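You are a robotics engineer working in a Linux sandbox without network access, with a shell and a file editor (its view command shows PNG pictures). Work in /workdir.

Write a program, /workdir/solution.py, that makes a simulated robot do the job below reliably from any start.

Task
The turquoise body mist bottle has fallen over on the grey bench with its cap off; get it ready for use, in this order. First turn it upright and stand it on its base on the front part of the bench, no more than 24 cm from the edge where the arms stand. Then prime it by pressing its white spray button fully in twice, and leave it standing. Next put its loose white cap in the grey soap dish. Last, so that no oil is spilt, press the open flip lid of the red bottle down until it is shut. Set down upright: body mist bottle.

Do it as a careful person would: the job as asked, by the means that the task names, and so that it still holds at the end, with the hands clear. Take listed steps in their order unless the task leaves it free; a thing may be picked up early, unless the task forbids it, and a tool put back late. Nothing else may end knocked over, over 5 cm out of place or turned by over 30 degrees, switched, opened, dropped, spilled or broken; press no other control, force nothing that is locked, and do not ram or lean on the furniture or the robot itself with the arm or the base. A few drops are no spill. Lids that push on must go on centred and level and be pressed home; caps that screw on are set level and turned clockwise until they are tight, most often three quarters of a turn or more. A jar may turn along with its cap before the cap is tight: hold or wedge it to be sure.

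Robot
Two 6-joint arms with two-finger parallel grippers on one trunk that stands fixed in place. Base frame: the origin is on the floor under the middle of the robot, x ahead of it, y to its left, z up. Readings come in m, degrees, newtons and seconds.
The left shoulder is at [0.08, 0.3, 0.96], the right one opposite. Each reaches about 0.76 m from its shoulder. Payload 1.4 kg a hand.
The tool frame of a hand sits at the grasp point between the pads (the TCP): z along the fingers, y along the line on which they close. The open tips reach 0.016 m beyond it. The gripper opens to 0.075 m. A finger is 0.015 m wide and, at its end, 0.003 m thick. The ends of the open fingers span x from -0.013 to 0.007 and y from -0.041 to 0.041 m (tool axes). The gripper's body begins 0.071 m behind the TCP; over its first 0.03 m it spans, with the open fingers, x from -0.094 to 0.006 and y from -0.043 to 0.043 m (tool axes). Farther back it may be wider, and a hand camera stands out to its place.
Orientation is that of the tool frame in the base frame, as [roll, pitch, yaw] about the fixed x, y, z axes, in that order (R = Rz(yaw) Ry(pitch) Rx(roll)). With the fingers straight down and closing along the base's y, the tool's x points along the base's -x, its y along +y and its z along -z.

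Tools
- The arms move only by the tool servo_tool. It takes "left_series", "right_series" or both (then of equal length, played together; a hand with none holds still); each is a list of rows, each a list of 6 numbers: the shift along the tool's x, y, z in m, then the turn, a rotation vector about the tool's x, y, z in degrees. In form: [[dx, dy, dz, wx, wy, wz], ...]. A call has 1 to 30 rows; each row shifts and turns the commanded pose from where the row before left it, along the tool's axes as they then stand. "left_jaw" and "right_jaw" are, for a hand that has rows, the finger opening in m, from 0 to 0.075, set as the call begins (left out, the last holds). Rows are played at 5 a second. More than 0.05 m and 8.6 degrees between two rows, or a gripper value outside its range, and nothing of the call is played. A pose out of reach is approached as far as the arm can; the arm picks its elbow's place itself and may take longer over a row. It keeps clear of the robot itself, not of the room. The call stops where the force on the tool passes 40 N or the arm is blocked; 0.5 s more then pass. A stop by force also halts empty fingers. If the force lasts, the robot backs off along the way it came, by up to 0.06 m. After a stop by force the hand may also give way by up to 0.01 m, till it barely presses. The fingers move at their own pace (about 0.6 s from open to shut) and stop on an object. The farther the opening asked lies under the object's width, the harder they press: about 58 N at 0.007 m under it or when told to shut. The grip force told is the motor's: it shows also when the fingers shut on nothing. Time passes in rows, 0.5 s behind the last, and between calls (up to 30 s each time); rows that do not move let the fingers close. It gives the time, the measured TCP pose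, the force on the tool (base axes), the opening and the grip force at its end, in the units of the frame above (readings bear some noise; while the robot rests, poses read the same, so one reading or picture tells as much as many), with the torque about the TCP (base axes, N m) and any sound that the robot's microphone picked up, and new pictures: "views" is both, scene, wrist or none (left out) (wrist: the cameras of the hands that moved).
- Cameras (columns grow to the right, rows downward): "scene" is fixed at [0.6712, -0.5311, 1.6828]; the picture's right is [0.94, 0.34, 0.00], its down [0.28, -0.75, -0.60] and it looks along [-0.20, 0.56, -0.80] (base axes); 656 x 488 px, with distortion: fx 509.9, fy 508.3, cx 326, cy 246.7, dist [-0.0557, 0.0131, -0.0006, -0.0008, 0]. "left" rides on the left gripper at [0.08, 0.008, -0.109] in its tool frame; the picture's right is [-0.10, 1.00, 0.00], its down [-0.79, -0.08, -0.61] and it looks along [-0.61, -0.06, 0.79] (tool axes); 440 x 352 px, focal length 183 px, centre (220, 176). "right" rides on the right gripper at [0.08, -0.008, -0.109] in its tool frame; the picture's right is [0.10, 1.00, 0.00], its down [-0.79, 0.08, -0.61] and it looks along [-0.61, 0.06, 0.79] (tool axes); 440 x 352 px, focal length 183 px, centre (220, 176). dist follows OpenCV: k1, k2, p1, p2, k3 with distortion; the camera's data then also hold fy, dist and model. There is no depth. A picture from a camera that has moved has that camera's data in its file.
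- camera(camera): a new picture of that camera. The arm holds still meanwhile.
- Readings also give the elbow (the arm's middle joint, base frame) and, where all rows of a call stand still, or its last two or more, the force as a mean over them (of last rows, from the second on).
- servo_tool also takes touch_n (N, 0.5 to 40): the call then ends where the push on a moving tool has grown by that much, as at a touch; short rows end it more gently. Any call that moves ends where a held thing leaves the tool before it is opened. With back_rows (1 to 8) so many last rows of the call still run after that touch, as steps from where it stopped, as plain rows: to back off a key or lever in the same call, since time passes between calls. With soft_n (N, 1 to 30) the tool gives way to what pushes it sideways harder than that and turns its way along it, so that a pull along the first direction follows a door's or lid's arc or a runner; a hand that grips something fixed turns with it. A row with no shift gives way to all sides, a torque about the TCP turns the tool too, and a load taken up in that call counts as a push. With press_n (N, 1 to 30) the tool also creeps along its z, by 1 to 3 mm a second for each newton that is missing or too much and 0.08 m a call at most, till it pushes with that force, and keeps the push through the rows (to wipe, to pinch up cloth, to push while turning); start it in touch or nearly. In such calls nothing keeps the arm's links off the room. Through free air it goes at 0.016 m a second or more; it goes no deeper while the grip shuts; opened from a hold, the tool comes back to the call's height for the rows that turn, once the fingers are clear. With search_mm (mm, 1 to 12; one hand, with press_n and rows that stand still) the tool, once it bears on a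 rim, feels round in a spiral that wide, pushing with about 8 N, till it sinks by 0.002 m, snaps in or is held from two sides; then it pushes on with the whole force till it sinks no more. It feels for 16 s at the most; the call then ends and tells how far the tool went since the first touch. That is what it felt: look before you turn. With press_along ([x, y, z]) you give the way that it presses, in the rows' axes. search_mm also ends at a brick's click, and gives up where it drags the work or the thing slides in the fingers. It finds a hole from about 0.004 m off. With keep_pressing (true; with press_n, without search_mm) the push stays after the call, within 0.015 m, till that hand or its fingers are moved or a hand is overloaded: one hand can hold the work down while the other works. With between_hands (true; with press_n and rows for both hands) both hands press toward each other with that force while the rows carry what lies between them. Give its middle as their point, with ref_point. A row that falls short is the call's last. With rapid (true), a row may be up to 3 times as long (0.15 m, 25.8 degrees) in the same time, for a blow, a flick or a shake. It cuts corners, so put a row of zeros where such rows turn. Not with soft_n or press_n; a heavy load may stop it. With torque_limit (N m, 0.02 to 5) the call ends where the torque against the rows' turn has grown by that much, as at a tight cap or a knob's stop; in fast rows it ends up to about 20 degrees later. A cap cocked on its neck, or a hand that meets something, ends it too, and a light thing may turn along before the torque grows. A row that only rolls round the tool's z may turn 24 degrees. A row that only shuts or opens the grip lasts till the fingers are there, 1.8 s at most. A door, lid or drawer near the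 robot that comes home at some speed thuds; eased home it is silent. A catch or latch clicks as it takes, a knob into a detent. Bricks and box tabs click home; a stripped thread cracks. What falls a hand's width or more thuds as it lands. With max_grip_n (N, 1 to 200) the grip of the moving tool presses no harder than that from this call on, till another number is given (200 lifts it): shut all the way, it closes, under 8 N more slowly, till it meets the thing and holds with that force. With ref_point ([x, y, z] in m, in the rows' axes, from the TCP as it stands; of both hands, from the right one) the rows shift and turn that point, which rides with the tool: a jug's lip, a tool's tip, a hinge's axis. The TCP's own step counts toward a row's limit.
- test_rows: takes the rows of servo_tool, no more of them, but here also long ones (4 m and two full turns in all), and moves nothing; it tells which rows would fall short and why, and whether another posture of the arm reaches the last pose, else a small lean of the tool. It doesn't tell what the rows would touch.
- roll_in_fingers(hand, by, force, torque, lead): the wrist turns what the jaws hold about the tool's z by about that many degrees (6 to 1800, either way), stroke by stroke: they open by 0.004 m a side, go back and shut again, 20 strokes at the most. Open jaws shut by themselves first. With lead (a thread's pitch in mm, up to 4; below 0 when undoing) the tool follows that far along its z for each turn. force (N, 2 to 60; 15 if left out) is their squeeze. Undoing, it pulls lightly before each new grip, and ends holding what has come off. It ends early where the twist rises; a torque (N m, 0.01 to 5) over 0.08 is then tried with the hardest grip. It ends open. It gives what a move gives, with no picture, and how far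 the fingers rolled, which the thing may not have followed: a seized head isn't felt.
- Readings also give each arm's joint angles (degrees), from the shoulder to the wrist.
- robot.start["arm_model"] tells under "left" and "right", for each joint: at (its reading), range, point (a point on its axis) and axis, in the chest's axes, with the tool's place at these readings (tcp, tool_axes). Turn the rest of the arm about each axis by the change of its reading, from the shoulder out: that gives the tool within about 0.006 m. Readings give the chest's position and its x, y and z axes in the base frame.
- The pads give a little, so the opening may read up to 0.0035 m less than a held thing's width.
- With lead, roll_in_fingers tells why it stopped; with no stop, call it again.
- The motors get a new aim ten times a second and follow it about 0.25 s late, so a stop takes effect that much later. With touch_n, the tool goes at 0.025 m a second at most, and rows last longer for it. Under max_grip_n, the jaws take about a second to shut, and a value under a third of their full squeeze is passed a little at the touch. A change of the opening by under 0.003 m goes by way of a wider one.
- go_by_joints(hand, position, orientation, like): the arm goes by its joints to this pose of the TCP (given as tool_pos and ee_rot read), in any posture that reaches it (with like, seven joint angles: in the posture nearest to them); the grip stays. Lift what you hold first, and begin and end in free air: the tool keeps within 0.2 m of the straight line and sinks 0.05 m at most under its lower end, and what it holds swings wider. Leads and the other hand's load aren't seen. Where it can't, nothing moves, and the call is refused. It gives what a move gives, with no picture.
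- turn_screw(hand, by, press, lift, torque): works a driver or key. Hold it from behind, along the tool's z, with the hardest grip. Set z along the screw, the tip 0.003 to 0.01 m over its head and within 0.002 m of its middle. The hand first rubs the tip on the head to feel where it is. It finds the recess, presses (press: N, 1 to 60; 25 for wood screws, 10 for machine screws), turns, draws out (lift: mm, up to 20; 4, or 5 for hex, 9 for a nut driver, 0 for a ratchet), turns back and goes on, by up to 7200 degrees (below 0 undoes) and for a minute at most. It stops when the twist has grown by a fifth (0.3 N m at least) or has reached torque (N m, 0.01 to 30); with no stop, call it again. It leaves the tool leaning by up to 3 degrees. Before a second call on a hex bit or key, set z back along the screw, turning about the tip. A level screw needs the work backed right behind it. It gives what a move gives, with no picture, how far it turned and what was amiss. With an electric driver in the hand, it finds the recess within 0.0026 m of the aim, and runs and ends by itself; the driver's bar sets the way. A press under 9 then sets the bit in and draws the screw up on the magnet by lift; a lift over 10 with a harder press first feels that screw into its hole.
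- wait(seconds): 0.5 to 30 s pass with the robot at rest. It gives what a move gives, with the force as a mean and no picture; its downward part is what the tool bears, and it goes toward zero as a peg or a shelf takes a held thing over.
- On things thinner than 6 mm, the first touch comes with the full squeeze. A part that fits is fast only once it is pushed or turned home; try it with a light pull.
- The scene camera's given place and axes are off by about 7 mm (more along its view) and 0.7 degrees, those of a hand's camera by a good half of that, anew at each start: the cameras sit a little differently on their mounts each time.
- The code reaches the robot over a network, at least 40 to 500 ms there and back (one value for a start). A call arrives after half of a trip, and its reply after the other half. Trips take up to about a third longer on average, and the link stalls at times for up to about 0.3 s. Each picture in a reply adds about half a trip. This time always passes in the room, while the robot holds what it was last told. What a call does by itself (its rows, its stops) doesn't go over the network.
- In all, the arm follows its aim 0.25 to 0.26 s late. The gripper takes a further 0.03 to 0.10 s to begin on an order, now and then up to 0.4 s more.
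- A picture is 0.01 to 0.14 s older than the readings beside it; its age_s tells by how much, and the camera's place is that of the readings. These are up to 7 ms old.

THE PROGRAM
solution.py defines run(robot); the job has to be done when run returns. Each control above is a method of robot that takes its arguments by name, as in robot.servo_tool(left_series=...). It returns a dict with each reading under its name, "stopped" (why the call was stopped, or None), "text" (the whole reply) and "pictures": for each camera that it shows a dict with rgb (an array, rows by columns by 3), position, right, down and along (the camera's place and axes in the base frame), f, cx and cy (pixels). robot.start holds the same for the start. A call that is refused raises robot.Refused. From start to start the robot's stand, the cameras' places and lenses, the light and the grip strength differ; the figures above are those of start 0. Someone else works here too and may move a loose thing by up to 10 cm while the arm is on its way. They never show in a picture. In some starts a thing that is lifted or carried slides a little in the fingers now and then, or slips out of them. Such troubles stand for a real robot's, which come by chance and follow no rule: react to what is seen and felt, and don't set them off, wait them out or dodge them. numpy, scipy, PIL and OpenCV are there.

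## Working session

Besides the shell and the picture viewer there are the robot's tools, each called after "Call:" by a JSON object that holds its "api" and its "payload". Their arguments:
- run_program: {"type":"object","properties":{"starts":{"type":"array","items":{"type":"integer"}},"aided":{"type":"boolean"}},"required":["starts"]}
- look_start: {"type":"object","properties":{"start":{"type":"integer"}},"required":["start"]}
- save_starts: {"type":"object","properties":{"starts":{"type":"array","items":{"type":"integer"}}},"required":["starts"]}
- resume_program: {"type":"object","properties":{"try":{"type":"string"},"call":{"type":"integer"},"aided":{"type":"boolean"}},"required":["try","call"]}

Start 0 reads:
t: 0.0
left_tool_pos: [0.3971, 0.2995, 0.8853]
left_ee_rot: [179.7, 0.1, 179.5]
left_contact_force: [0.3, -0.9, 0.9]
left_torque: [-0.02, 0.01, -0.03]
left_finger_gap: 0.0749
left_grip_force: 0.1
left_joint angles: [0.3, 26.6, 0.0, 93.3, 59.9, 90.3, -0.3]
left_elbow: [0.1981, 0.2989, 1.196]
right_tool_pos: [0.3962, -0.2978, 0.8842]
right_ee_rot: [179.7, -0.2, -179.4]
right_contact_force: [0.6, 1.0, -0.6]
right_torque: [0.02, 0.0, 0.01]
right_finger_gap: 0.0749
right_grip_force: 0.0
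right_joint angles: [0.3, 26.8, 0.0, 93.4, 60.0, 89.7, -0.3]
right_elbow: [0.1991, -0.299, 1.1962]
chest position: [0.0, 0.0, 0.96]
chest axes: [[1.0, 0.0, 0.0], [0.0, 1.0, 0.0], [0.0, 0.0, 1.0]]
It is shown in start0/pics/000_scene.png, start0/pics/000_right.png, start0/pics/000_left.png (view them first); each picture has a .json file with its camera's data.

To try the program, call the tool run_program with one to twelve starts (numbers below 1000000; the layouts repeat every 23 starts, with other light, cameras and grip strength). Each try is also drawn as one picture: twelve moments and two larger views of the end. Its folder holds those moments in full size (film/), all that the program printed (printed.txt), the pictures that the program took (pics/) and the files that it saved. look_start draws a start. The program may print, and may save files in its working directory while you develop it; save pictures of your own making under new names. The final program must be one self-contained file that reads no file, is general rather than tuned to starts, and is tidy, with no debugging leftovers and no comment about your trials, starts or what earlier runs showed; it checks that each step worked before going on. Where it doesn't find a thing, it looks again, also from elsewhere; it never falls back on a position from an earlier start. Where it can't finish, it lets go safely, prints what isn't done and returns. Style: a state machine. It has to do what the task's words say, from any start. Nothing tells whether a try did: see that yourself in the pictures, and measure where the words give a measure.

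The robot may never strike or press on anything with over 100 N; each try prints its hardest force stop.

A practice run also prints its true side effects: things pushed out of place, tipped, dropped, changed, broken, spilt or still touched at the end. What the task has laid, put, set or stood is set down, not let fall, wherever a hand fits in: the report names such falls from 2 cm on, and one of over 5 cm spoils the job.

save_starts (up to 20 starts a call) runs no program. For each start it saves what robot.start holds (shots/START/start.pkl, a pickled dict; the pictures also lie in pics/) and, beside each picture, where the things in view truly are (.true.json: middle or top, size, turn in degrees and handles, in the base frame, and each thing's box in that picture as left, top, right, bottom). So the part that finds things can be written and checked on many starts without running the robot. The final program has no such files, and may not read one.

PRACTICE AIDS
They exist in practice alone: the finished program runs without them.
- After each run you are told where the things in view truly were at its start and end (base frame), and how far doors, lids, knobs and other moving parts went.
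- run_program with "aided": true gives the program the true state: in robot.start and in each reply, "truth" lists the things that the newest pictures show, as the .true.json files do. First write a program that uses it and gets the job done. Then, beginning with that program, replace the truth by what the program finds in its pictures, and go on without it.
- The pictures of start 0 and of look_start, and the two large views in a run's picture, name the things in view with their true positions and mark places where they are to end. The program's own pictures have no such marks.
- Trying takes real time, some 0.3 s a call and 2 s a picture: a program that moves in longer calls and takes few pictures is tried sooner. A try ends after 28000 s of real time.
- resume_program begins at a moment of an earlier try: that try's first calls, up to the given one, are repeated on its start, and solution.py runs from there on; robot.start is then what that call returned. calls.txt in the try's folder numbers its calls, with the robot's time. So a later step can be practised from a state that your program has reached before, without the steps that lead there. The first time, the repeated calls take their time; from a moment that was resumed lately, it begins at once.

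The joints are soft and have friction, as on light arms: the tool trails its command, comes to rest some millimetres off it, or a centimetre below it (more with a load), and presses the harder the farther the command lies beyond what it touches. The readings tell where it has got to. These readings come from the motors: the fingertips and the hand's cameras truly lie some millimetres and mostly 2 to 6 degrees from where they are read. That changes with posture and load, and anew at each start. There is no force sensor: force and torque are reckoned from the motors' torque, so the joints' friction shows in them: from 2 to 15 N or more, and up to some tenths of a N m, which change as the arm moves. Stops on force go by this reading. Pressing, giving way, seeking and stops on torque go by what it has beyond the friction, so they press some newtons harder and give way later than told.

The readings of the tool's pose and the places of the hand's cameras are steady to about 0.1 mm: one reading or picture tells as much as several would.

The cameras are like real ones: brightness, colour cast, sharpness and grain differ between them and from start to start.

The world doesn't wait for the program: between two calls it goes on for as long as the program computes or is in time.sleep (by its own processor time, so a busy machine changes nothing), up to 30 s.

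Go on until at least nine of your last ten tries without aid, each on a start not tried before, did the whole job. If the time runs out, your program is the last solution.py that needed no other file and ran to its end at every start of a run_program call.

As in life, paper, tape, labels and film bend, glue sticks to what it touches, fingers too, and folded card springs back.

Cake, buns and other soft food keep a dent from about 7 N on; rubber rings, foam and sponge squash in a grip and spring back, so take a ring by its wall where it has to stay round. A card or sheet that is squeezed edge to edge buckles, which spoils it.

```bash
cd /workdir; ls -laR . | head -50; cat start0/pics/*.json; nproc; free -g; python3 -c "import cv2, scipy, numpy; print(cv2.__version__, scipy.__version__, numpy.__version__)"; pip list 2>/dev/null
```

```text
.:
total 16
drwxr-xr-x  4 agent agent 4096 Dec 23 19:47 .
drwxr-xr-x 22 root  root  4096 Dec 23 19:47 ..
drwxr-xr-x  2 agent agent 4096 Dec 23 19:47 pics
drwxr-xr-x  3 agent agent 4096 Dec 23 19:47 start0

./pics:
total 8
drwxr-xr-x 2 agent agent 4096 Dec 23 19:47 .
drwxr-xr-x 4 agent agent 4096 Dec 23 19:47 ..

./start0:
total 12
drwxr-xr-x 3 agent agent 4096 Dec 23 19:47 .
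drwxr-xr-x 4 agent agent 4096 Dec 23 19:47 ..
drwxr-xr-x 2 agent agent 4096 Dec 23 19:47 pics

./start0/pics:
total 896
drwxr-xr-x 2 agent agent   4096 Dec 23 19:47 .
drwxr-xr-x 3 agent agent   4096 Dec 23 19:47 ..
-rw-r--r-- 1 agent agent    198 Jan  1  1970 000_left.json
-rw-r--r-- 1 agent agent 186050 Jan  1  1970 000_left.png
-rw-r--r-- 1 agent agent    199 Jan  1  1970 000_right.json
-rw-r--r-- 1 agent agent 197890 Jan  1  1970 000_right.png
-rw-r--r-- 1 agent agent    275 Jan  1  1970 000_scene.json
-rw-r--r-- 1 agent agent 505077 Jan  1  1970 000_scene.png
{"position": [0.3173, 0.307, 0.9955], "right": [0.1054, 0.9944, 0.0043], "down": [0.7849, -0.0859, 0.6137], "along": [0.6106, -0.0613, -0.7896], "f": 183.4, "cx": 220.0, "cy": 176.0, "age_s": 0.033}{"position": [0.3158, -0.3061, 0.9939], "right": [-0.1082, 0.9941, 0.0055], "down": [0.7885, 0.0825, 0.6095], "along": [0.6055, 0.0703, -0.7928], "f": 183.4, "cx": 220.0, "cy": 176.0, "age_s": 0.051}{"position": [0.6712, -0.5311, 1.6828], "right": [0.9395, 0.3424, 0.0], "down": [0.2751, -0.7547, -0.5956], "along": [-0.204, 0.5596, -0.8033], "f": 509.9, "cx": 326.0, "cy": 246.7, "fy": 508.3, "dist": [-0.0557, 0.0131, -0.0006, -0.0008, 0], "model": "radial", "age_s": 0.1}2
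               total        used        free      shared  buff/cache   available
Mem:               3           0           3           0           0           3
Swap:              0           0           0
4.12.0 1.16.1 2.3.5
```

View /workdir/start0/pics/000_scene.png

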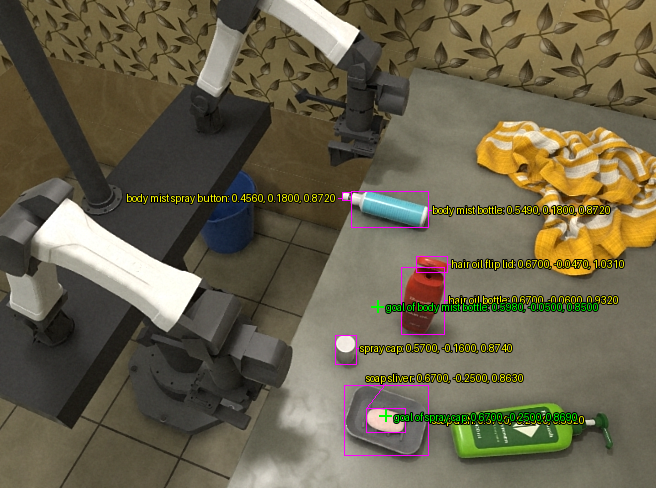

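View /workdir/start0/pics/000_right.png

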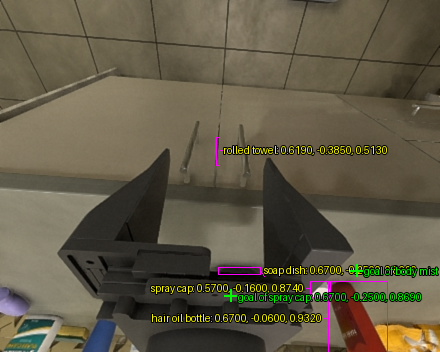

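View /workdir/start0/pics/000_left.png

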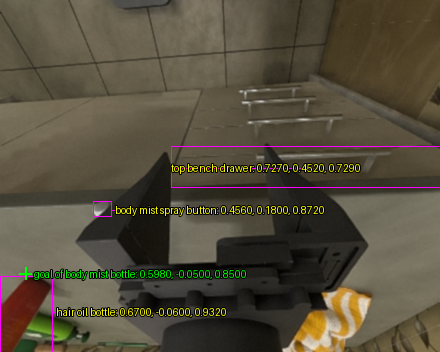

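Call:
{"api": "save_starts", "payload": {"starts": [0,1,2,3,4,5,6,7,8,9,10,11,12,13,14,15,16,17,18,19]}}

```text
shots/0: start.pkl, pics/000_scene.true.json, pics/000_right.true.json, pics/000_left.true.json
shots/1: start.pkl, pics/000_scene.true.json, pics/000_right.true.json, pics/000_left.true.json
shots/2: start.pkl, pics/000_scene.true.json, pics/000_right.true.json, pics/000_left.true.json
shots/3: start.pkl, pics/000_scene.true.json, pics/000_right.true.json, pics/000_left.true.json
shots/4: start.pkl, pics/000_scene.true.json, pics/000_right.true.json, pics/000_left.true.json
shots/5: start.pkl, pics/000_scene.true.json, pics/000_right.true.json, pics/000_left.true.json
shots/6: start.pkl, pics/000_scene.true.json, pics/000_right.true.json, pics/000_left.true.json
shots/7: start.pkl, pics/000_scene.true.json, pics/000_right.true.json, pics/000_left.true.json
shots/8: start.pkl, pics/000_scene.true.json, pics/000_right.true.json, pics/000_left.true.json
shots/9: start.pkl, pics/000_scene.true.json, pics/000_right.true.json, pics/000_left.true.json
shots/10: start.pkl, pics/000_scene.true.json, pics/000_right.true.json, pics/000_left.true.json
shots/11: start.pkl, pics/000_scene.true.json, pics/000_right.true.json, pics/000_left.true.json
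shots/12: start.pkl, pics/000_scene.true.json, pics/000_right.true.json, pics/000_left.true.json
shots/13: start.pkl, pics/000_scene.true.json, pics/000_right.true.json, pics/000_left.true.json
shots/14: start.pkl, pics/000_scene.true.json, pics/000_right.true.json, pics/000_left.true.json
shots/15: start.pkl, pics/000_scene.true.json, pics/000_right.true.json, pics/000_left.true.json
shots/16: start.pkl, pics/000_scene.true.json, pics/000_right.true.json, pics/000_left.true.json
shots/17: start.pkl, pics/000_scene.true.json, pics/000_right.true.json, pics/000_left.true.json
shots/18: start.pkl, pics/000_scene.true.json, pics/000_right.true.json, pics/000_left.true.json
shots/19: start.pkl, pics/000_scene.true.json, pics/000_right.true.json, pics/000_left.true.json
```

Call:
{"api": "save_starts", "payload": {"starts": [20,21,22,23,24,25,26,27,28,29,30,31,32,33,34,35,36,37,38,39]}}

```text
shots/20: start.pkl, pics/000_scene.true.json, pics/000_right.true.json, pics/000_left.true.json
shots/21: start.pkl, pics/000_scene.true.json, pics/000_right.true.json, pics/000_left.true.json
shots/22: start.pkl, pics/000_scene.true.json, pics/000_right.true.json, pics/000_left.true.json
shots/23: start.pkl, pics/000_scene.true.json, pics/000_right.true.json, pics/000_left.true.json
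shots/24: start.pkl, pics/000_scene.true.json, pics/000_right.true.json, pics/000_left.true.json
shots/25: start.pkl, pics/000_scene.true.json, pics/000_right.true.json, pics/000_left.true.json
shots/26: start.pkl, pics/000_scene.true.json, pics/000_right.true.json, pics/000_left.true.json
shots/27: start.pkl, pics/000_scene.true.json, pics/000_right.true.json, pics/000_left.true.json
shots/28: start.pkl, pics/000_scene.true.json, pics/000_right.true.json, pics/000_left.true.json
shots/29: start.pkl, pics/000_scene.true.json, pics/000_right.true.json, pics/000_left.true.json
shots/30: start.pkl, pics/000_scene.true.json, pics/000_right.true.json, pics/000_left.true.json
shots/31: start.pkl, pics/000_scene.true.json, pics/000_right.true.json, pics/000_left.true.json
shots/32: start.pkl, pics/000_scene.true.json, pics/000_right.true.json, pics/000_left.true.json
shots/33: start.pkl, pics/000_scene.true.json, pics/000_right.true.json, pics/000_left.true.json
shots/34: start.pkl, pics/000_scene.true.json, pics/000_right.true.json, pics/000_left.true.json
shots/35: start.pkl, pics/000_scene.true.json, pics/000_right.true.json, pics/000_left.true.json
shots/36: start.pkl, pics/000_scene.true.json, pics/000_right.true.json, pics/000_left.true.json
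shots/37: start.pkl, pics/000_scene.true.json, pics/000_right.true.json, pics/000_left.true.json
shots/38: start.pkl, pics/000_scene.true.json, pics/000_right.true.json, pics/000_left.true.json
shots/39: start.pkl, pics/000_scene.true.json, pics/000_right.true.json, pics/000_left.true.json
```

```bash
cd /workdir; ls shots/0 shots/0/pics; cat shots/0/pics/000_scene.true.json; echo; python3 -c "
import pickle,pprint
s=pickle.load(open('shots/0/start.pkl','rb'))
for k,v in s.items():
    if k=='pictures':
        for c,p in v.items(): print(c,{a:(b if a!='rgb' else b.shape) for a,b in p.items()})
    else: pprint.pprint((k,v),width=200)
"
```

```text
shots/0:
pics
start.pkl

shots/0/pics:
000_left.json
000_left.png
000_left.true.json
000_right.json
000_right.png
000_right.true.json
000_scene.json
000_scene.png
000_scene.true.json
{"time_s": 0.0, "things": [{"name": "body mist bottle", "centre": [0.549, 0.18, 0.872], "size": [0.045, 0.045, 0.162], "yaw": -90.0, "tilt": 90, "foot_top_z": [0.846, 0.898], "box": [351, 191, 428, 227]}, {"name": "bench front", "top": [0.598, -0.05, 0.85], "size": [0.244, 1.52], "yaw": -180.0}, {"name": "body mist spray button", "centre": [0.456, 0.18, 0.872], "handles": [[0.449, 0.18, 0.872]], "moves": "slides", "axis": [1.0, 0.0, 0.0], "now": -0.0, "shut_open": [0.0, 0.005], "box": [342, 192, 351, 200]}, {"name": "spray cap", "centre": [0.57, -0.16, 0.874], "size": [0.033, 0.032, 0.049], "yaw": -180.0, "tilt": 0, "foot_top_z": [0.85, 0.899], "box": [335, 335, 356, 364]}, {"name": "soap dish", "centre": [0.67, -0.25, 0.862], "size": [0.125, 0.09, 0.024], "yaw": -180.0, "tilt": 0, "foot_top_z": [0.85, 0.874], "box": [344, 385, 428, 455]}, {"name": "hair oil flip lid", "centre": [0.67, -0.047, 1.031], "handles": [[0.67, -0.057, 1.045]], "moves":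 "turns", "axis": [-1.0, 0.0, 0.0], "pivot": [0.67, -0.044, 1.014], "now": 60.0, "shut_open": [0.0, 150.0], "box": [416, 256, 447, 272]}, {"name": "soap sliver", "centre": [0.67, -0.25, 0.863], "size": [0.062, 0.034, 0.006], "yaw": -174.0, "tilt": 0, "foot_top_z": [0.859, 0.866], "box": [366, 408, 405, 432]}, {"name": "hair oil bottle", "centre": [0.67, -0.06, 0.932], "size": [0.062, 0.034, 0.163], "yaw": 0.0, "tilt": 0, "foot_top_z": [0.85, 1.013], "box": [401, 267, 444, 334]}, {"name": "top bench drawer", "centre": [0.727, 0.452, 0.729], "handles": [[0.482, 0.452, 0.746]], "moves": "slides", "axis": [-1.0, 0.0, 0.0], "now": -0.0, "shut_open": [0.0, 0.475]}, {"name": "rolled towel", "centre": [0.619, -0.385, 0.513], "size": [0.24, 0.095, 0.086], "yaw": -87.0, "tilt": 0, "foot_top_z": [0.469, 0.556]}]}
('stopped', None)
('text',
 't: 0.0\n'
 'left_tool_pos: [0.3971, 0.2995, 0.8853]\n'
 'left_ee_rot: [179.7, 0.1, 179.5]\n'
 'left_contact_force: [0.3, -0.9, 0.9]\n'
 'left_torque: [-0.02, 0.01, -0.03]\n'
 'left_finger_gap: 0.0749\n'
 'left_grip_force: 0.1\n'
 'left_joint angles: [0.3, 26.6, 0.0, 93.3, 59.9, 90.3, -0.3]\n'
 'left_elbow: [0.1981, 0.2989, 1.196]\n'
 'right_tool_pos: [0.3962, -0.2978, 0.8842]\n'
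 'right_ee_rot: [179.7, -0.2, -179.4]\n'
 'right_contact_force: [0.6, 1.0, -0.6]\n'
 'right_torque: [0.02, 0.0, 0.01]\n'
 'right_finger_gap: 0.0749\n'
 'right_grip_force: 0.0\n'
 'right_joint angles: [0.3, 26.8, 0.0, 93.4, 60.0, 89.7, -0.3]\n'
 'right_elbow: [0.1991, -0.299, 1.1962]\n'
 'chest position: [0.0, 0.0, 0.96]\n'
 'chest axes: [[1.0, 0.0, 0.0], [0.0, 1.0, 0.0], [0.0, 0.0, 1.0]]')
('t', 0.0)
('left_tool_pos', [0.3971, 0.2995, 0.8853])
('left_ee_rot', [179.7, 0.1, 179.5])
('left_contact_force', [0.3, -0.9, 0.9])
('left_torque', [-0.02, 0.01, -0.03])
('left_finger_gap', 0.0749)
('left_grip_force', 0.1)
('left_joint angles', [0.3, 26.6, 0.0, 93.3, 59.9, 90.3, -0.3])
('left_elbow', [0.1981, 0.2989, 1.196])
('right_tool_pos', [0.3962, -0.2978, 0.8842])
('right_ee_rot', [179.7, -0.2, -179.4])
('right_contact_force', [0.6, 1.0, -0.6])
('right_torque', [0.02, 0.0, 0.01])
('right_finger_gap', 0.0749)
('right_grip_force', 0.0)
('right_joint angles', [0.3, 26.8, 0.0, 93.4, 60.0, 89.7, -0.3])
('right_elbow', [0.1991, -0.299, 1.1962])
('chest position', [0.0, 0.0, 0.96])
('chest axes', [[1.0, 0.0, 0.0], [0.0, 1.0, 0.0], [0.0, 0.0, 1.0]])
scene {'position': array([ 0.6712, -0.5311,  1.6828]), 'right': array([0.9395, 0.3424, 0.    ]), 'down': array([ 0.2751, -0.7547, -0.5956]), 'along': array([-0.204 ,  0.5596, -0.8033]), 'f': 509.9, 'cx': 326.0, 'cy': 246.7, 'fy': 508.3, 'dist': array([-0.0557,  0.0131, -0.0006, -0.0008,  0.    ]), 'model': 'radial', 'age_s': 0.1, 'rgb': (488, 656, 3)}
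right {'position': array([ 0.3158, -0.3061,  0.9939]), 'right': array([-0.1082,  0.9941,  0.0055]), 'down': array([0.7885, 0.0825, 0.6095]), 'along': array([ 0.6055,  0.0703, -0.7928]), 'f': 183.4, 'cx': 220.0, 'cy': 176.0, 'age_s': 0.051, 'rgb': (352, 440, 3)}
left {'position': array([0.3173, 0.307 , 0.9955]), 'right': array([0.1054, 0.9944, 0.0043]), 'down': array([ 0.7849, -0.0859,  0.6137]), 'along': array([ 0.6106, -0.0613, -0.7896]), 'f': 183.4, 'cx': 220.0, 'cy': 176.0, 'age_s': 0.033, 'rgb': (352, 440, 3)}
('arm_model',
 {'left': {'at': [0.27, 26.63, 0.0, 93.31, 59.93, 90.29, -0.25],
           'axis': [[0.0, 0.0, -1.0], [0.0046, 1.0, 0.0], [0.0, 0.0, 0.0], [0.0046, 1.0, 0.0], [0.0046, 1.0, 0.0], [1.0, -0.0046, 0.0024], [-0.0024, -0.0051, 1.0]],
           'point': [[0.06, 0.3, -0.0409], [0.08, 0.2999, 0.0], [0.08, 0.2999, 0.0], [0.1983, 0.2993, 0.236], [0.4406, 0.2982, 0.1657], [0.4802, 0.298, 0.0918], [0.4408, 0.2984, 0.0564]],
           'range': [[-148.0, 173.0], [-88.0, 118.0], [0.0, 0.0], [2.0, 175.0], [-88.0, 88.0], [2.0, 178.0], [-118.0, 118.0]],
           'slides': [False, False, False, False, False, False, False],
           'tcp': [0.3971, 0.2995, -0.0747],
           'tool_axes': [[-1.0, 0.009, -0.0024], [0.009, 0.9999, 0.0051], [0.0024, 0.0051, -1.0]]},
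  'right': {'at': [0.25, 26.82, 0.0, 93.36, 60.05, 89.66, -0.31],
            'axis': [[0.0, 0.0, 1.0], [-0.0044, 1.0, 0.0], [0.0, 0.0, 0.0], [-0.0044, 1.0, 0.0], [-0.0044, 1.0, 0.0], [-1.0, -0.0044, 0.0039], [-0.0039, 0.0059, -1.0]],
            'point': [[0.06, -0.3, -0.0409], [0.08, -0.2999, 0.0], [0.08, -0.2999, 0.0], [0.1991, -0.2994, 0.2356], [0.4411, -0.2983, 0.1643], [0.4803, -0.2981, 0.0902], [0.4406, -0.2981, 0.055]],
            'range': [[-148.0, 173.0], [-88.0, 118.0], [0.0, 0.0], [2.0, 175.0], [-88.0, 88.0], [2.0, 178.0], [-118.0, 118.0]],
            'slides': [False, False, False, False, False, False, False],
            'tcp': [0.3961, -0.2978, -0.0758],
            'tool_axes': [[-0.9999, -0.0099, 0.0039], [-0.0099, 0.9999, 0.0059], [-0.0039, 0.0059, -1.0]]}})
```

```bash
cd /workdir; mkdir -p tmp; cat > mont.py <<'E'
import sys,cv2,numpy as np
def mont(ims,cols,path):
    h=max(i.shape[0] for i in ims); w=max(i.shape[1] for i in ims)
    rows=(len(ims)+cols-1)//cols
    o=np.zeros((rows*h,cols*w,3),np.uint8)
    for k,i in enumerate(ims):
        o[(k//cols)*h:(k//cols)*h+i.shape[0],(k%cols)*w:(k%cols)*w+i.shape[1]]=i
    cv2.imwrite(path,o)
if __name__=='__main__':
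    ims=[]
    for p in sys.argv[3:]:
        i=cv2.imread(p); cv2.putText(i,p[-28:],(3,12),0,0.4,(0,255,255),1); ims.append(i)
    mont(ims,int(sys.argv[2]),sys.argv[1])
E
python3 mont.py tmp/m0.png 3 shots/{0,1,2,3,4,5}/pics/000_scene.png
python3 mont.py tmp/m1.png 3 shots/{6,7,8,9,10,11}/pics/000_scene.png
python3 mont.py tmp/m2.png 3 shots/{12,13,14,15,16,17}/pics/000_scene.png
python3 mont.py tmp/m3.png 3 shots/{18,19,20,21,22,23}/pics/000_scene.png
```

```text
(no output)
```

View /workdir/tmp/m0.png

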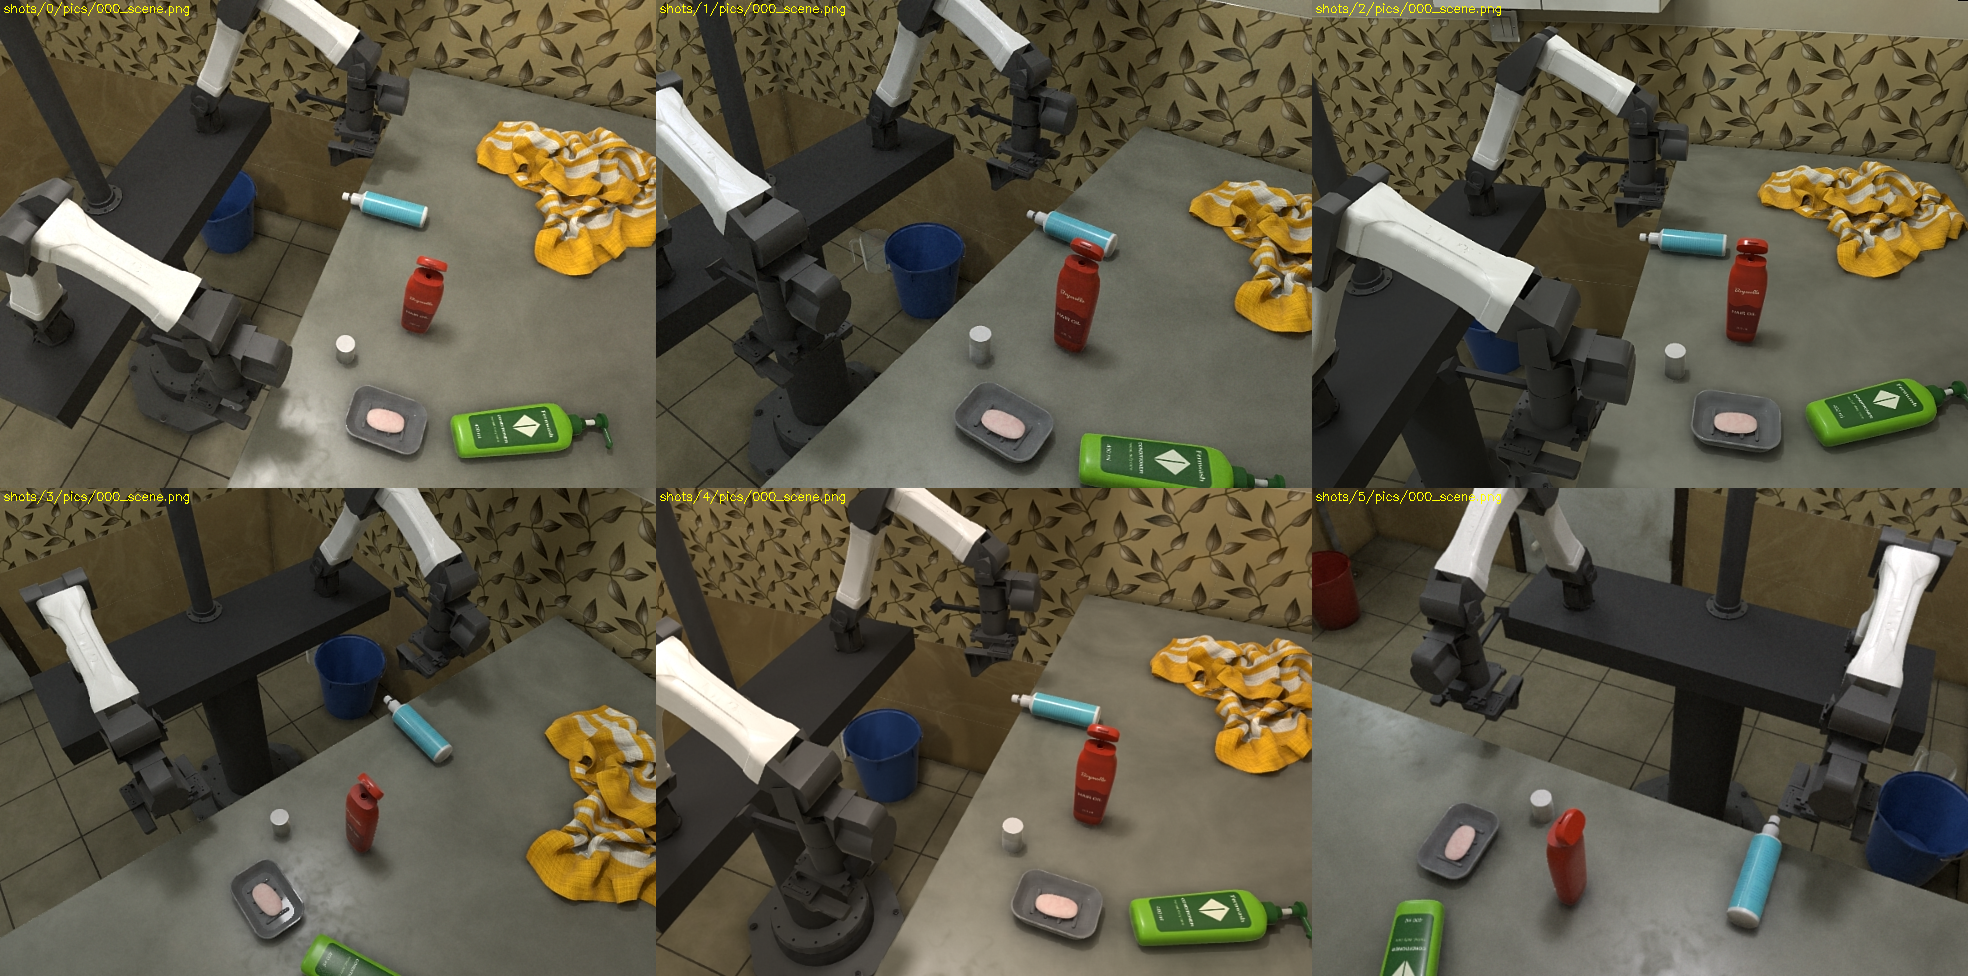

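View /workdir/tmp/m1.png

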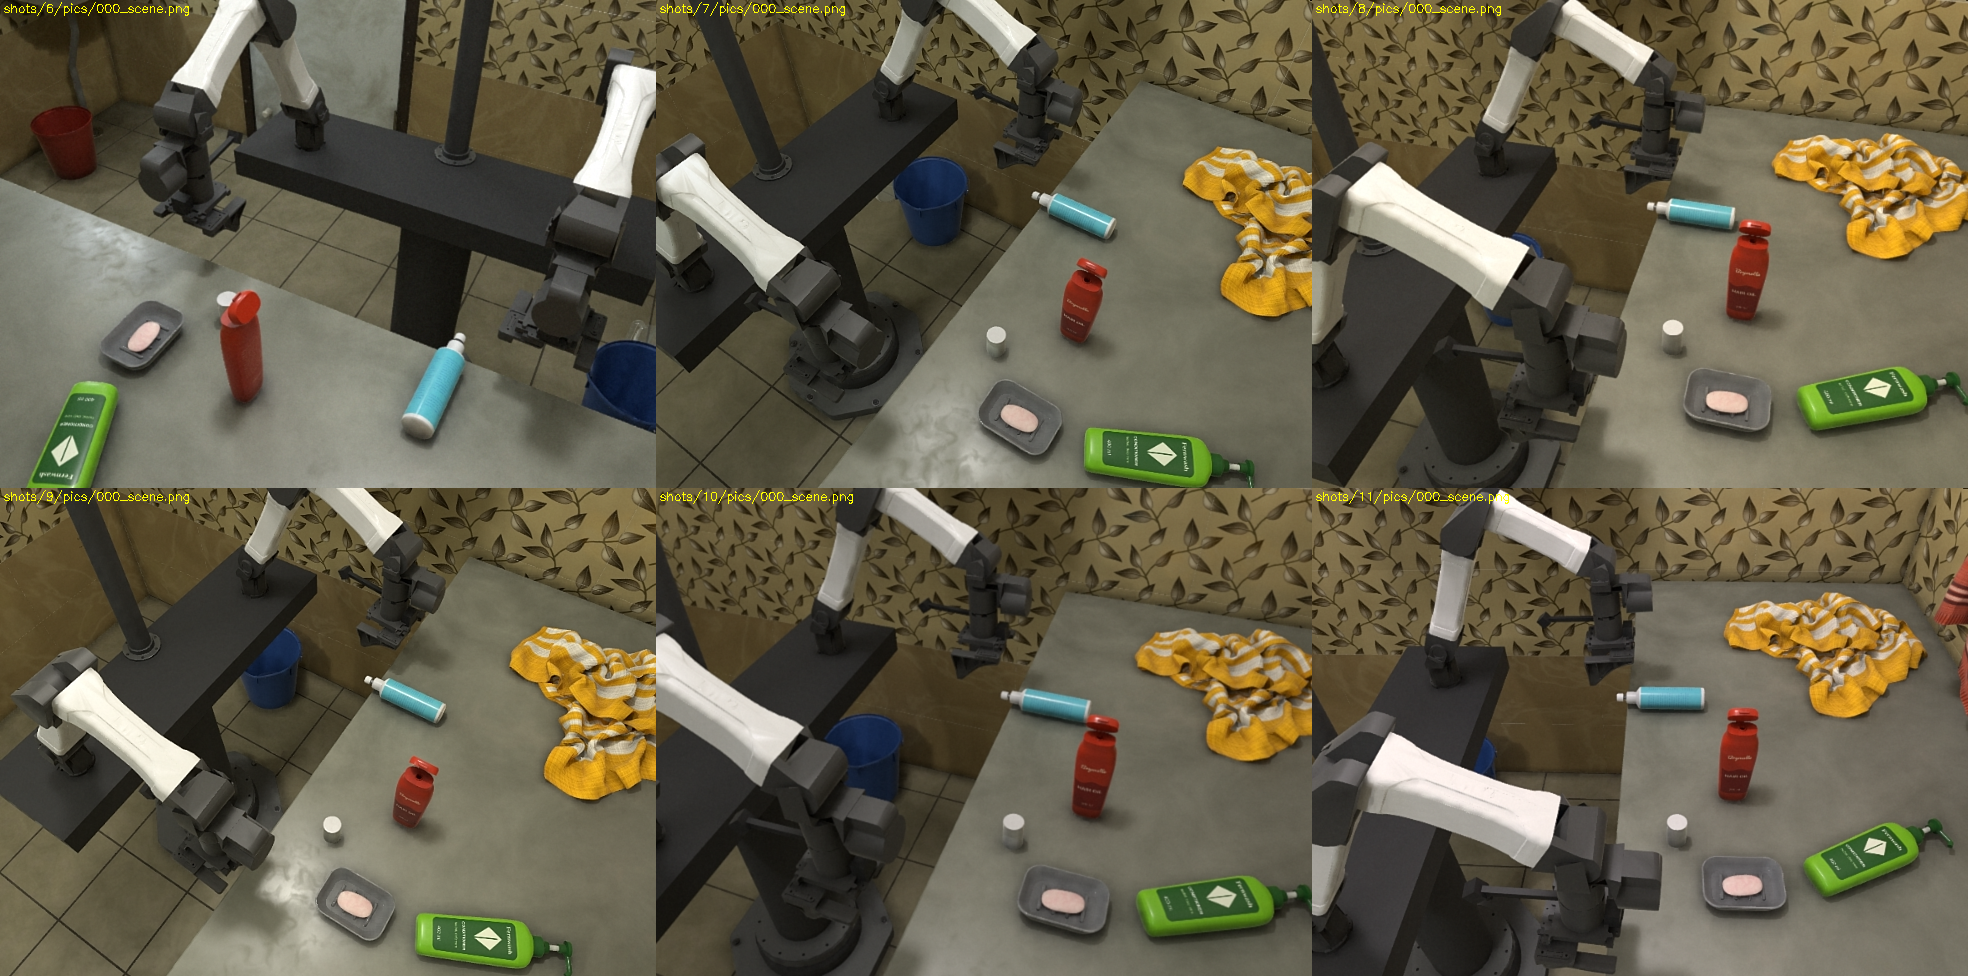

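```bash
cd /workdir; python3 -c "
import json,pickle
import numpy as np
for s in range(40):
    T={}
    for c in ['scene','left','right']:
        for t in json.load(open(f'shots/{s}/pics/000_{c}.true.json'))['things']: T.setdefault(t['name'],t)
    st=pickle.load(open(f'shots/{s}/start.pkl','rb'))
    g=lambda n,*k:[T[n].get(x) for x in k] if n in T else None
    print(s,'B',g('body mist bottle','centre','size','yaw'),'btn',g('body mist spray button','handles'),'F',g('bench front','top','yaw'))
    print('    cap',g('spray cap','centre','tilt'),'D',g('soap dish','centre','yaw'),'R',g('hair oil bottle','centre','yaw'),g('hair oil flip lid','now'))
" | sed 's/, /,/g' | head -52
```

```text
0 B [[0.549,0.18,0.872],[0.045,0.045,0.162],-90.0] btn [[[0.449,0.18,0.872]]] F [[0.598,-0.05,0.85],-180.0]
    cap [[0.57,-0.16,0.874],0] D [[0.67,-0.25,0.862],-180.0] R [[0.67,-0.06,0.932],0.0] [60.0]
1 B [[0.599,0.23,0.872],[0.045,0.045,0.162],-90.0] btn [[[0.499,0.23,0.872]]] F [[0.648,0.0,0.85],-180.0]
    cap [[0.62,-0.11,0.874],0] D [[0.72,-0.2,0.862],-180.0] R [[0.72,-0.01,0.932],0.0] [60.0]
2 B [[0.549,0.23,0.872],[0.045,0.045,0.162],-90.0] btn [[[0.449,0.23,0.872]]] F [[0.598,0.0,0.85],-180.0]
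    cap [[0.57,-0.11,0.874],0] D [[0.67,-0.2,0.862],-180.0] R [[0.67,-0.01,0.932],0.0] [60.0]
3 B [[0.549,0.18,0.872],[0.045,0.045,0.162],-90.0] btn [[[0.449,0.18,0.872]]] F [[0.598,-0.05,0.85],-180.0]
    cap [[0.57,-0.16,0.874],0] D [[0.67,-0.25,0.862],-180.0] R [[0.67,-0.06,0.932],0.0] [60.0]
4 B [[0.599,0.23,0.872],[0.045,0.045,0.162],-90.0] btn [[[0.499,0.23,0.872]]] F [[0.648,0.0,0.85],-180.0]
    cap [[0.62,-0.11,0.874],0] D [[0.72,-0.2,0.862],-180.0] R [[0.72,-0.01,0.932],0.0] [60.0]
5 B [[0.549,0.23,0.872],[0.045,0.045,0.162],-90.0] btn [[[0.449,0.23,0.872]]] F [[0.598,0.0,0.85],-180.0]
    cap [[0.57,-0.11,0.874],0] D [[0.67,-0.2,0.862],-180.0] R [[0.67,-0.01,0.932],0.0] [60.0]
6 B [[0.549,0.18,0.872],[0.045,0.045,0.162],-90.0] btn [[[0.449,0.18,0.872]]] F [[0.598,-0.05,0.85],-180.0]
    cap [[0.57,-0.16,0.874],0] D [[0.67,-0.25,0.862],-180.0] R [[0.67,-0.06,0.932],0.0] [60.0]
7 B [[0.599,0.23,0.872],[0.045,0.045,0.162],-90.0] btn [[[0.499,0.23,0.872]]] F [[0.648,0.0,0.85],-180.0]
    cap [[0.62,-0.11,0.874],0] D [[0.72,-0.2,0.862],-180.0] R [[0.72,-0.01,0.932],0.0] [60.0]
8 B [[0.549,0.23,0.872],[0.045,0.045,0.162],-90.0] btn [[[0.449,0.23,0.872]]] F [[0.598,0.0,0.85],-180.0]
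    cap [[0.57,-0.11,0.874],0] D [[0.67,-0.2,0.862],-180.0] R [[0.67,-0.01,0.932],0.0] [60.0]
9 B [[0.549,0.18,0.872],[0.045,0.045,0.162],-90.0] btn [[[0.449,0.18,0.872]]] F [[0.598,-0.05,0.85],-180.0]
    cap [[0.57,-0.16,0.874],0] D [[0.67,-0.25,0.862],-180.0] R [[0.67,-0.06,0.932],0.0] [60.0]
10 B [[0.599,0.23,0.872],[0.045,0.045,0.162],-90.0] btn [[[0.499,0.23,0.872]]] F [[0.648,0.0,0.85],-180.0]
    cap [[0.62,-0.11,0.874],0] D [[0.72,-0.2,0.862],-180.0] R [[0.72,-0.01,0.932],0.0] [60.0]
11 B [[0.549,0.23,0.872],[0.045,0.045,0.162],-90.0] btn [[[0.449,0.23,0.872]]] F [[0.598,0.0,0.85],-180.0]
    cap [[0.57,-0.11,0.874],0] D [[0.67,-0.2,0.862],-180.0] R [[0.67,-0.01,0.932],0.0] [60.0]
12 B [[0.549,0.18,0.872],[0.045,0.045,0.162],-90.0] btn [[[0.449,0.18,0.872]]] F [[0.598,-0.05,0.85],-180.0]
    cap [[0.57,-0.16,0.874],0] D [[0.67,-0.25,0.862],-180.0] R [[0.67,-0.06,0.932],0.0] [60.0]
13 B [[0.599,0.23,0.872],[0.045,0.045,0.162],-90.0] btn [[[0.499,0.23,0.872]]] F [[0.648,0.0,0.85],-180.0]
    cap [[0.62,-0.11,0.874],0] D [[0.72,-0.2,0.862],-180.0] R [[0.72,-0.01,0.932],0.0] [60.0]
14 B [[0.549,0.23,0.872],[0.045,0.045,0.162],-90.0] btn [[[0.449,0.23,0.872]]] F [[0.598,0.0,0.85],-180.0]
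    cap [[0.57,-0.11,0.874],0] D [[0.67,-0.2,0.862],-180.0] R [[0.67,-0.01,0.932],0.0] [60.0]
15 B [[0.549,0.18,0.872],[0.045,0.045,0.162],-90.0] btn [[[0.449,0.18,0.872]]] F [[0.598,-0.05,0.85],-180.0]
    cap [[0.57,-0.16,0.874],0] D [[0.67,-0.25,0.862],-180.0] R [[0.67,-0.06,0.932],0.0] [60.0]
16 B [[0.599,0.23,0.872],[0.045,0.045,0.162],-90.0] btn [[[0.499,0.23,0.872]]] F [[0.648,0.0,0.85],-180.0]
    cap [[0.62,-0.11,0.874],0] D [[0.72,-0.2,0.862],-180.0] R [[0.72,-0.01,0.932],0.0] [60.0]
17 B [[0.549,0.23,0.872],[0.045,0.045,0.162],-90.0] btn [[[0.449,0.23,0.872]]] F [[0.598,0.0,0.85],-180.0]
    cap [[0.57,-0.11,0.874],0] D [[0.67,-0.2,0.862],-180.0] R [[0.67,-0.01,0.932],0.0] [60.0]
18 B [[0.549,0.18,0.872],[0.045,0.045,0.162],-90.0] btn [[[0.449,0.18,0.872]]] F [[0.598,-0.05,0.85],-180.0]
    cap [[0.57,-0.16,0.874],0] D [[0.67,-0.25,0.862],-180.0] R [[0.67,-0.06,0.932],0.0] [60.0]
19 B [[0.599,0.23,0.872],[0.045,0.045,0.162],-90.0] btn [[[0.499,0.23,0.872]]] F [[0.648,0.0,0.85],-180.0]
    cap [[0.62,-0.11,0.874],0] D [[0.72,-0.2,0.862],-180.0] R [[0.72,-0.01,0.932],0.0] [60.0]
20 B [[0.549,0.23,0.872],[0.045,0.045,0.162],-90.0] btn [[[0.449,0.23,0.872]]] F [[0.598,0.0,0.85],-180.0]
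    cap [[0.57,-0.11,0.874],0] D [[0.67,-0.2,0.862],-180.0] R [[0.67,-0.01,0.932],0.0] [60.0]
21 B [[0.549,0.23,0.872],[0.045,0.045,0.162],-90.0] btn [[[0.449,0.23,0.872]]] F [[0.598,0.0,0.85],-180.0]
    cap [[0.57,-0.11,0.874],0] D [[0.67,-0.2,0.862],-180.0] R [[0.67,-0.01,0.932],0.0] [60.0]
22 B [[0.549,0.23,0.872],[0.045,0.045,0.162],-90.0] btn [[[0.449,0.23,0.872]]] F [[0.598,0.0,0.85],-180.0]
    cap [[0.57,-0.11,0.874],0] D [[0.67,-0.2,0.862],-180.0] R [[0.67,-0.01,0.932],0.0] [60.0]
23 B [[0.549,0.18,0.872],[0.045,0.045,0.162],-90.0] btn [[[0.449,0.18,0.872]]] F [[0.598,-0.05,0.85],-180.0]
    cap [[0.57,-0.16,0.874],0] D [[0.67,-0.25,0.862],-180.0] R [[0.67,-0.06,0.932],0.0] [60.0]
24 B [[0.599,0.23,0.872],[0.045,0.045,0.162],-90.0] btn [[[0.499,0.23,0.872]]] F [[0.648,0.0,0.85],-180.0]
    cap [[0.62,-0.11,0.874],0] D [[0.72,-0.2,0.862],-180.0] R [[0.72,-0.01,0.932],0.0] [60.0]
25 B [[0.549,0.23,0.872],[0.045,0.045,0.162],-90.0] btn [[[0.449,0.23,0.872]]] F [[0.598,0.0,0.85],-180.0]
    cap [[0.57,-0.11,0.874],0] D [[0.67,-0.2,0.862],-180.0] R [[0.67,-0.01,0.932],0.0] [60.0]
```

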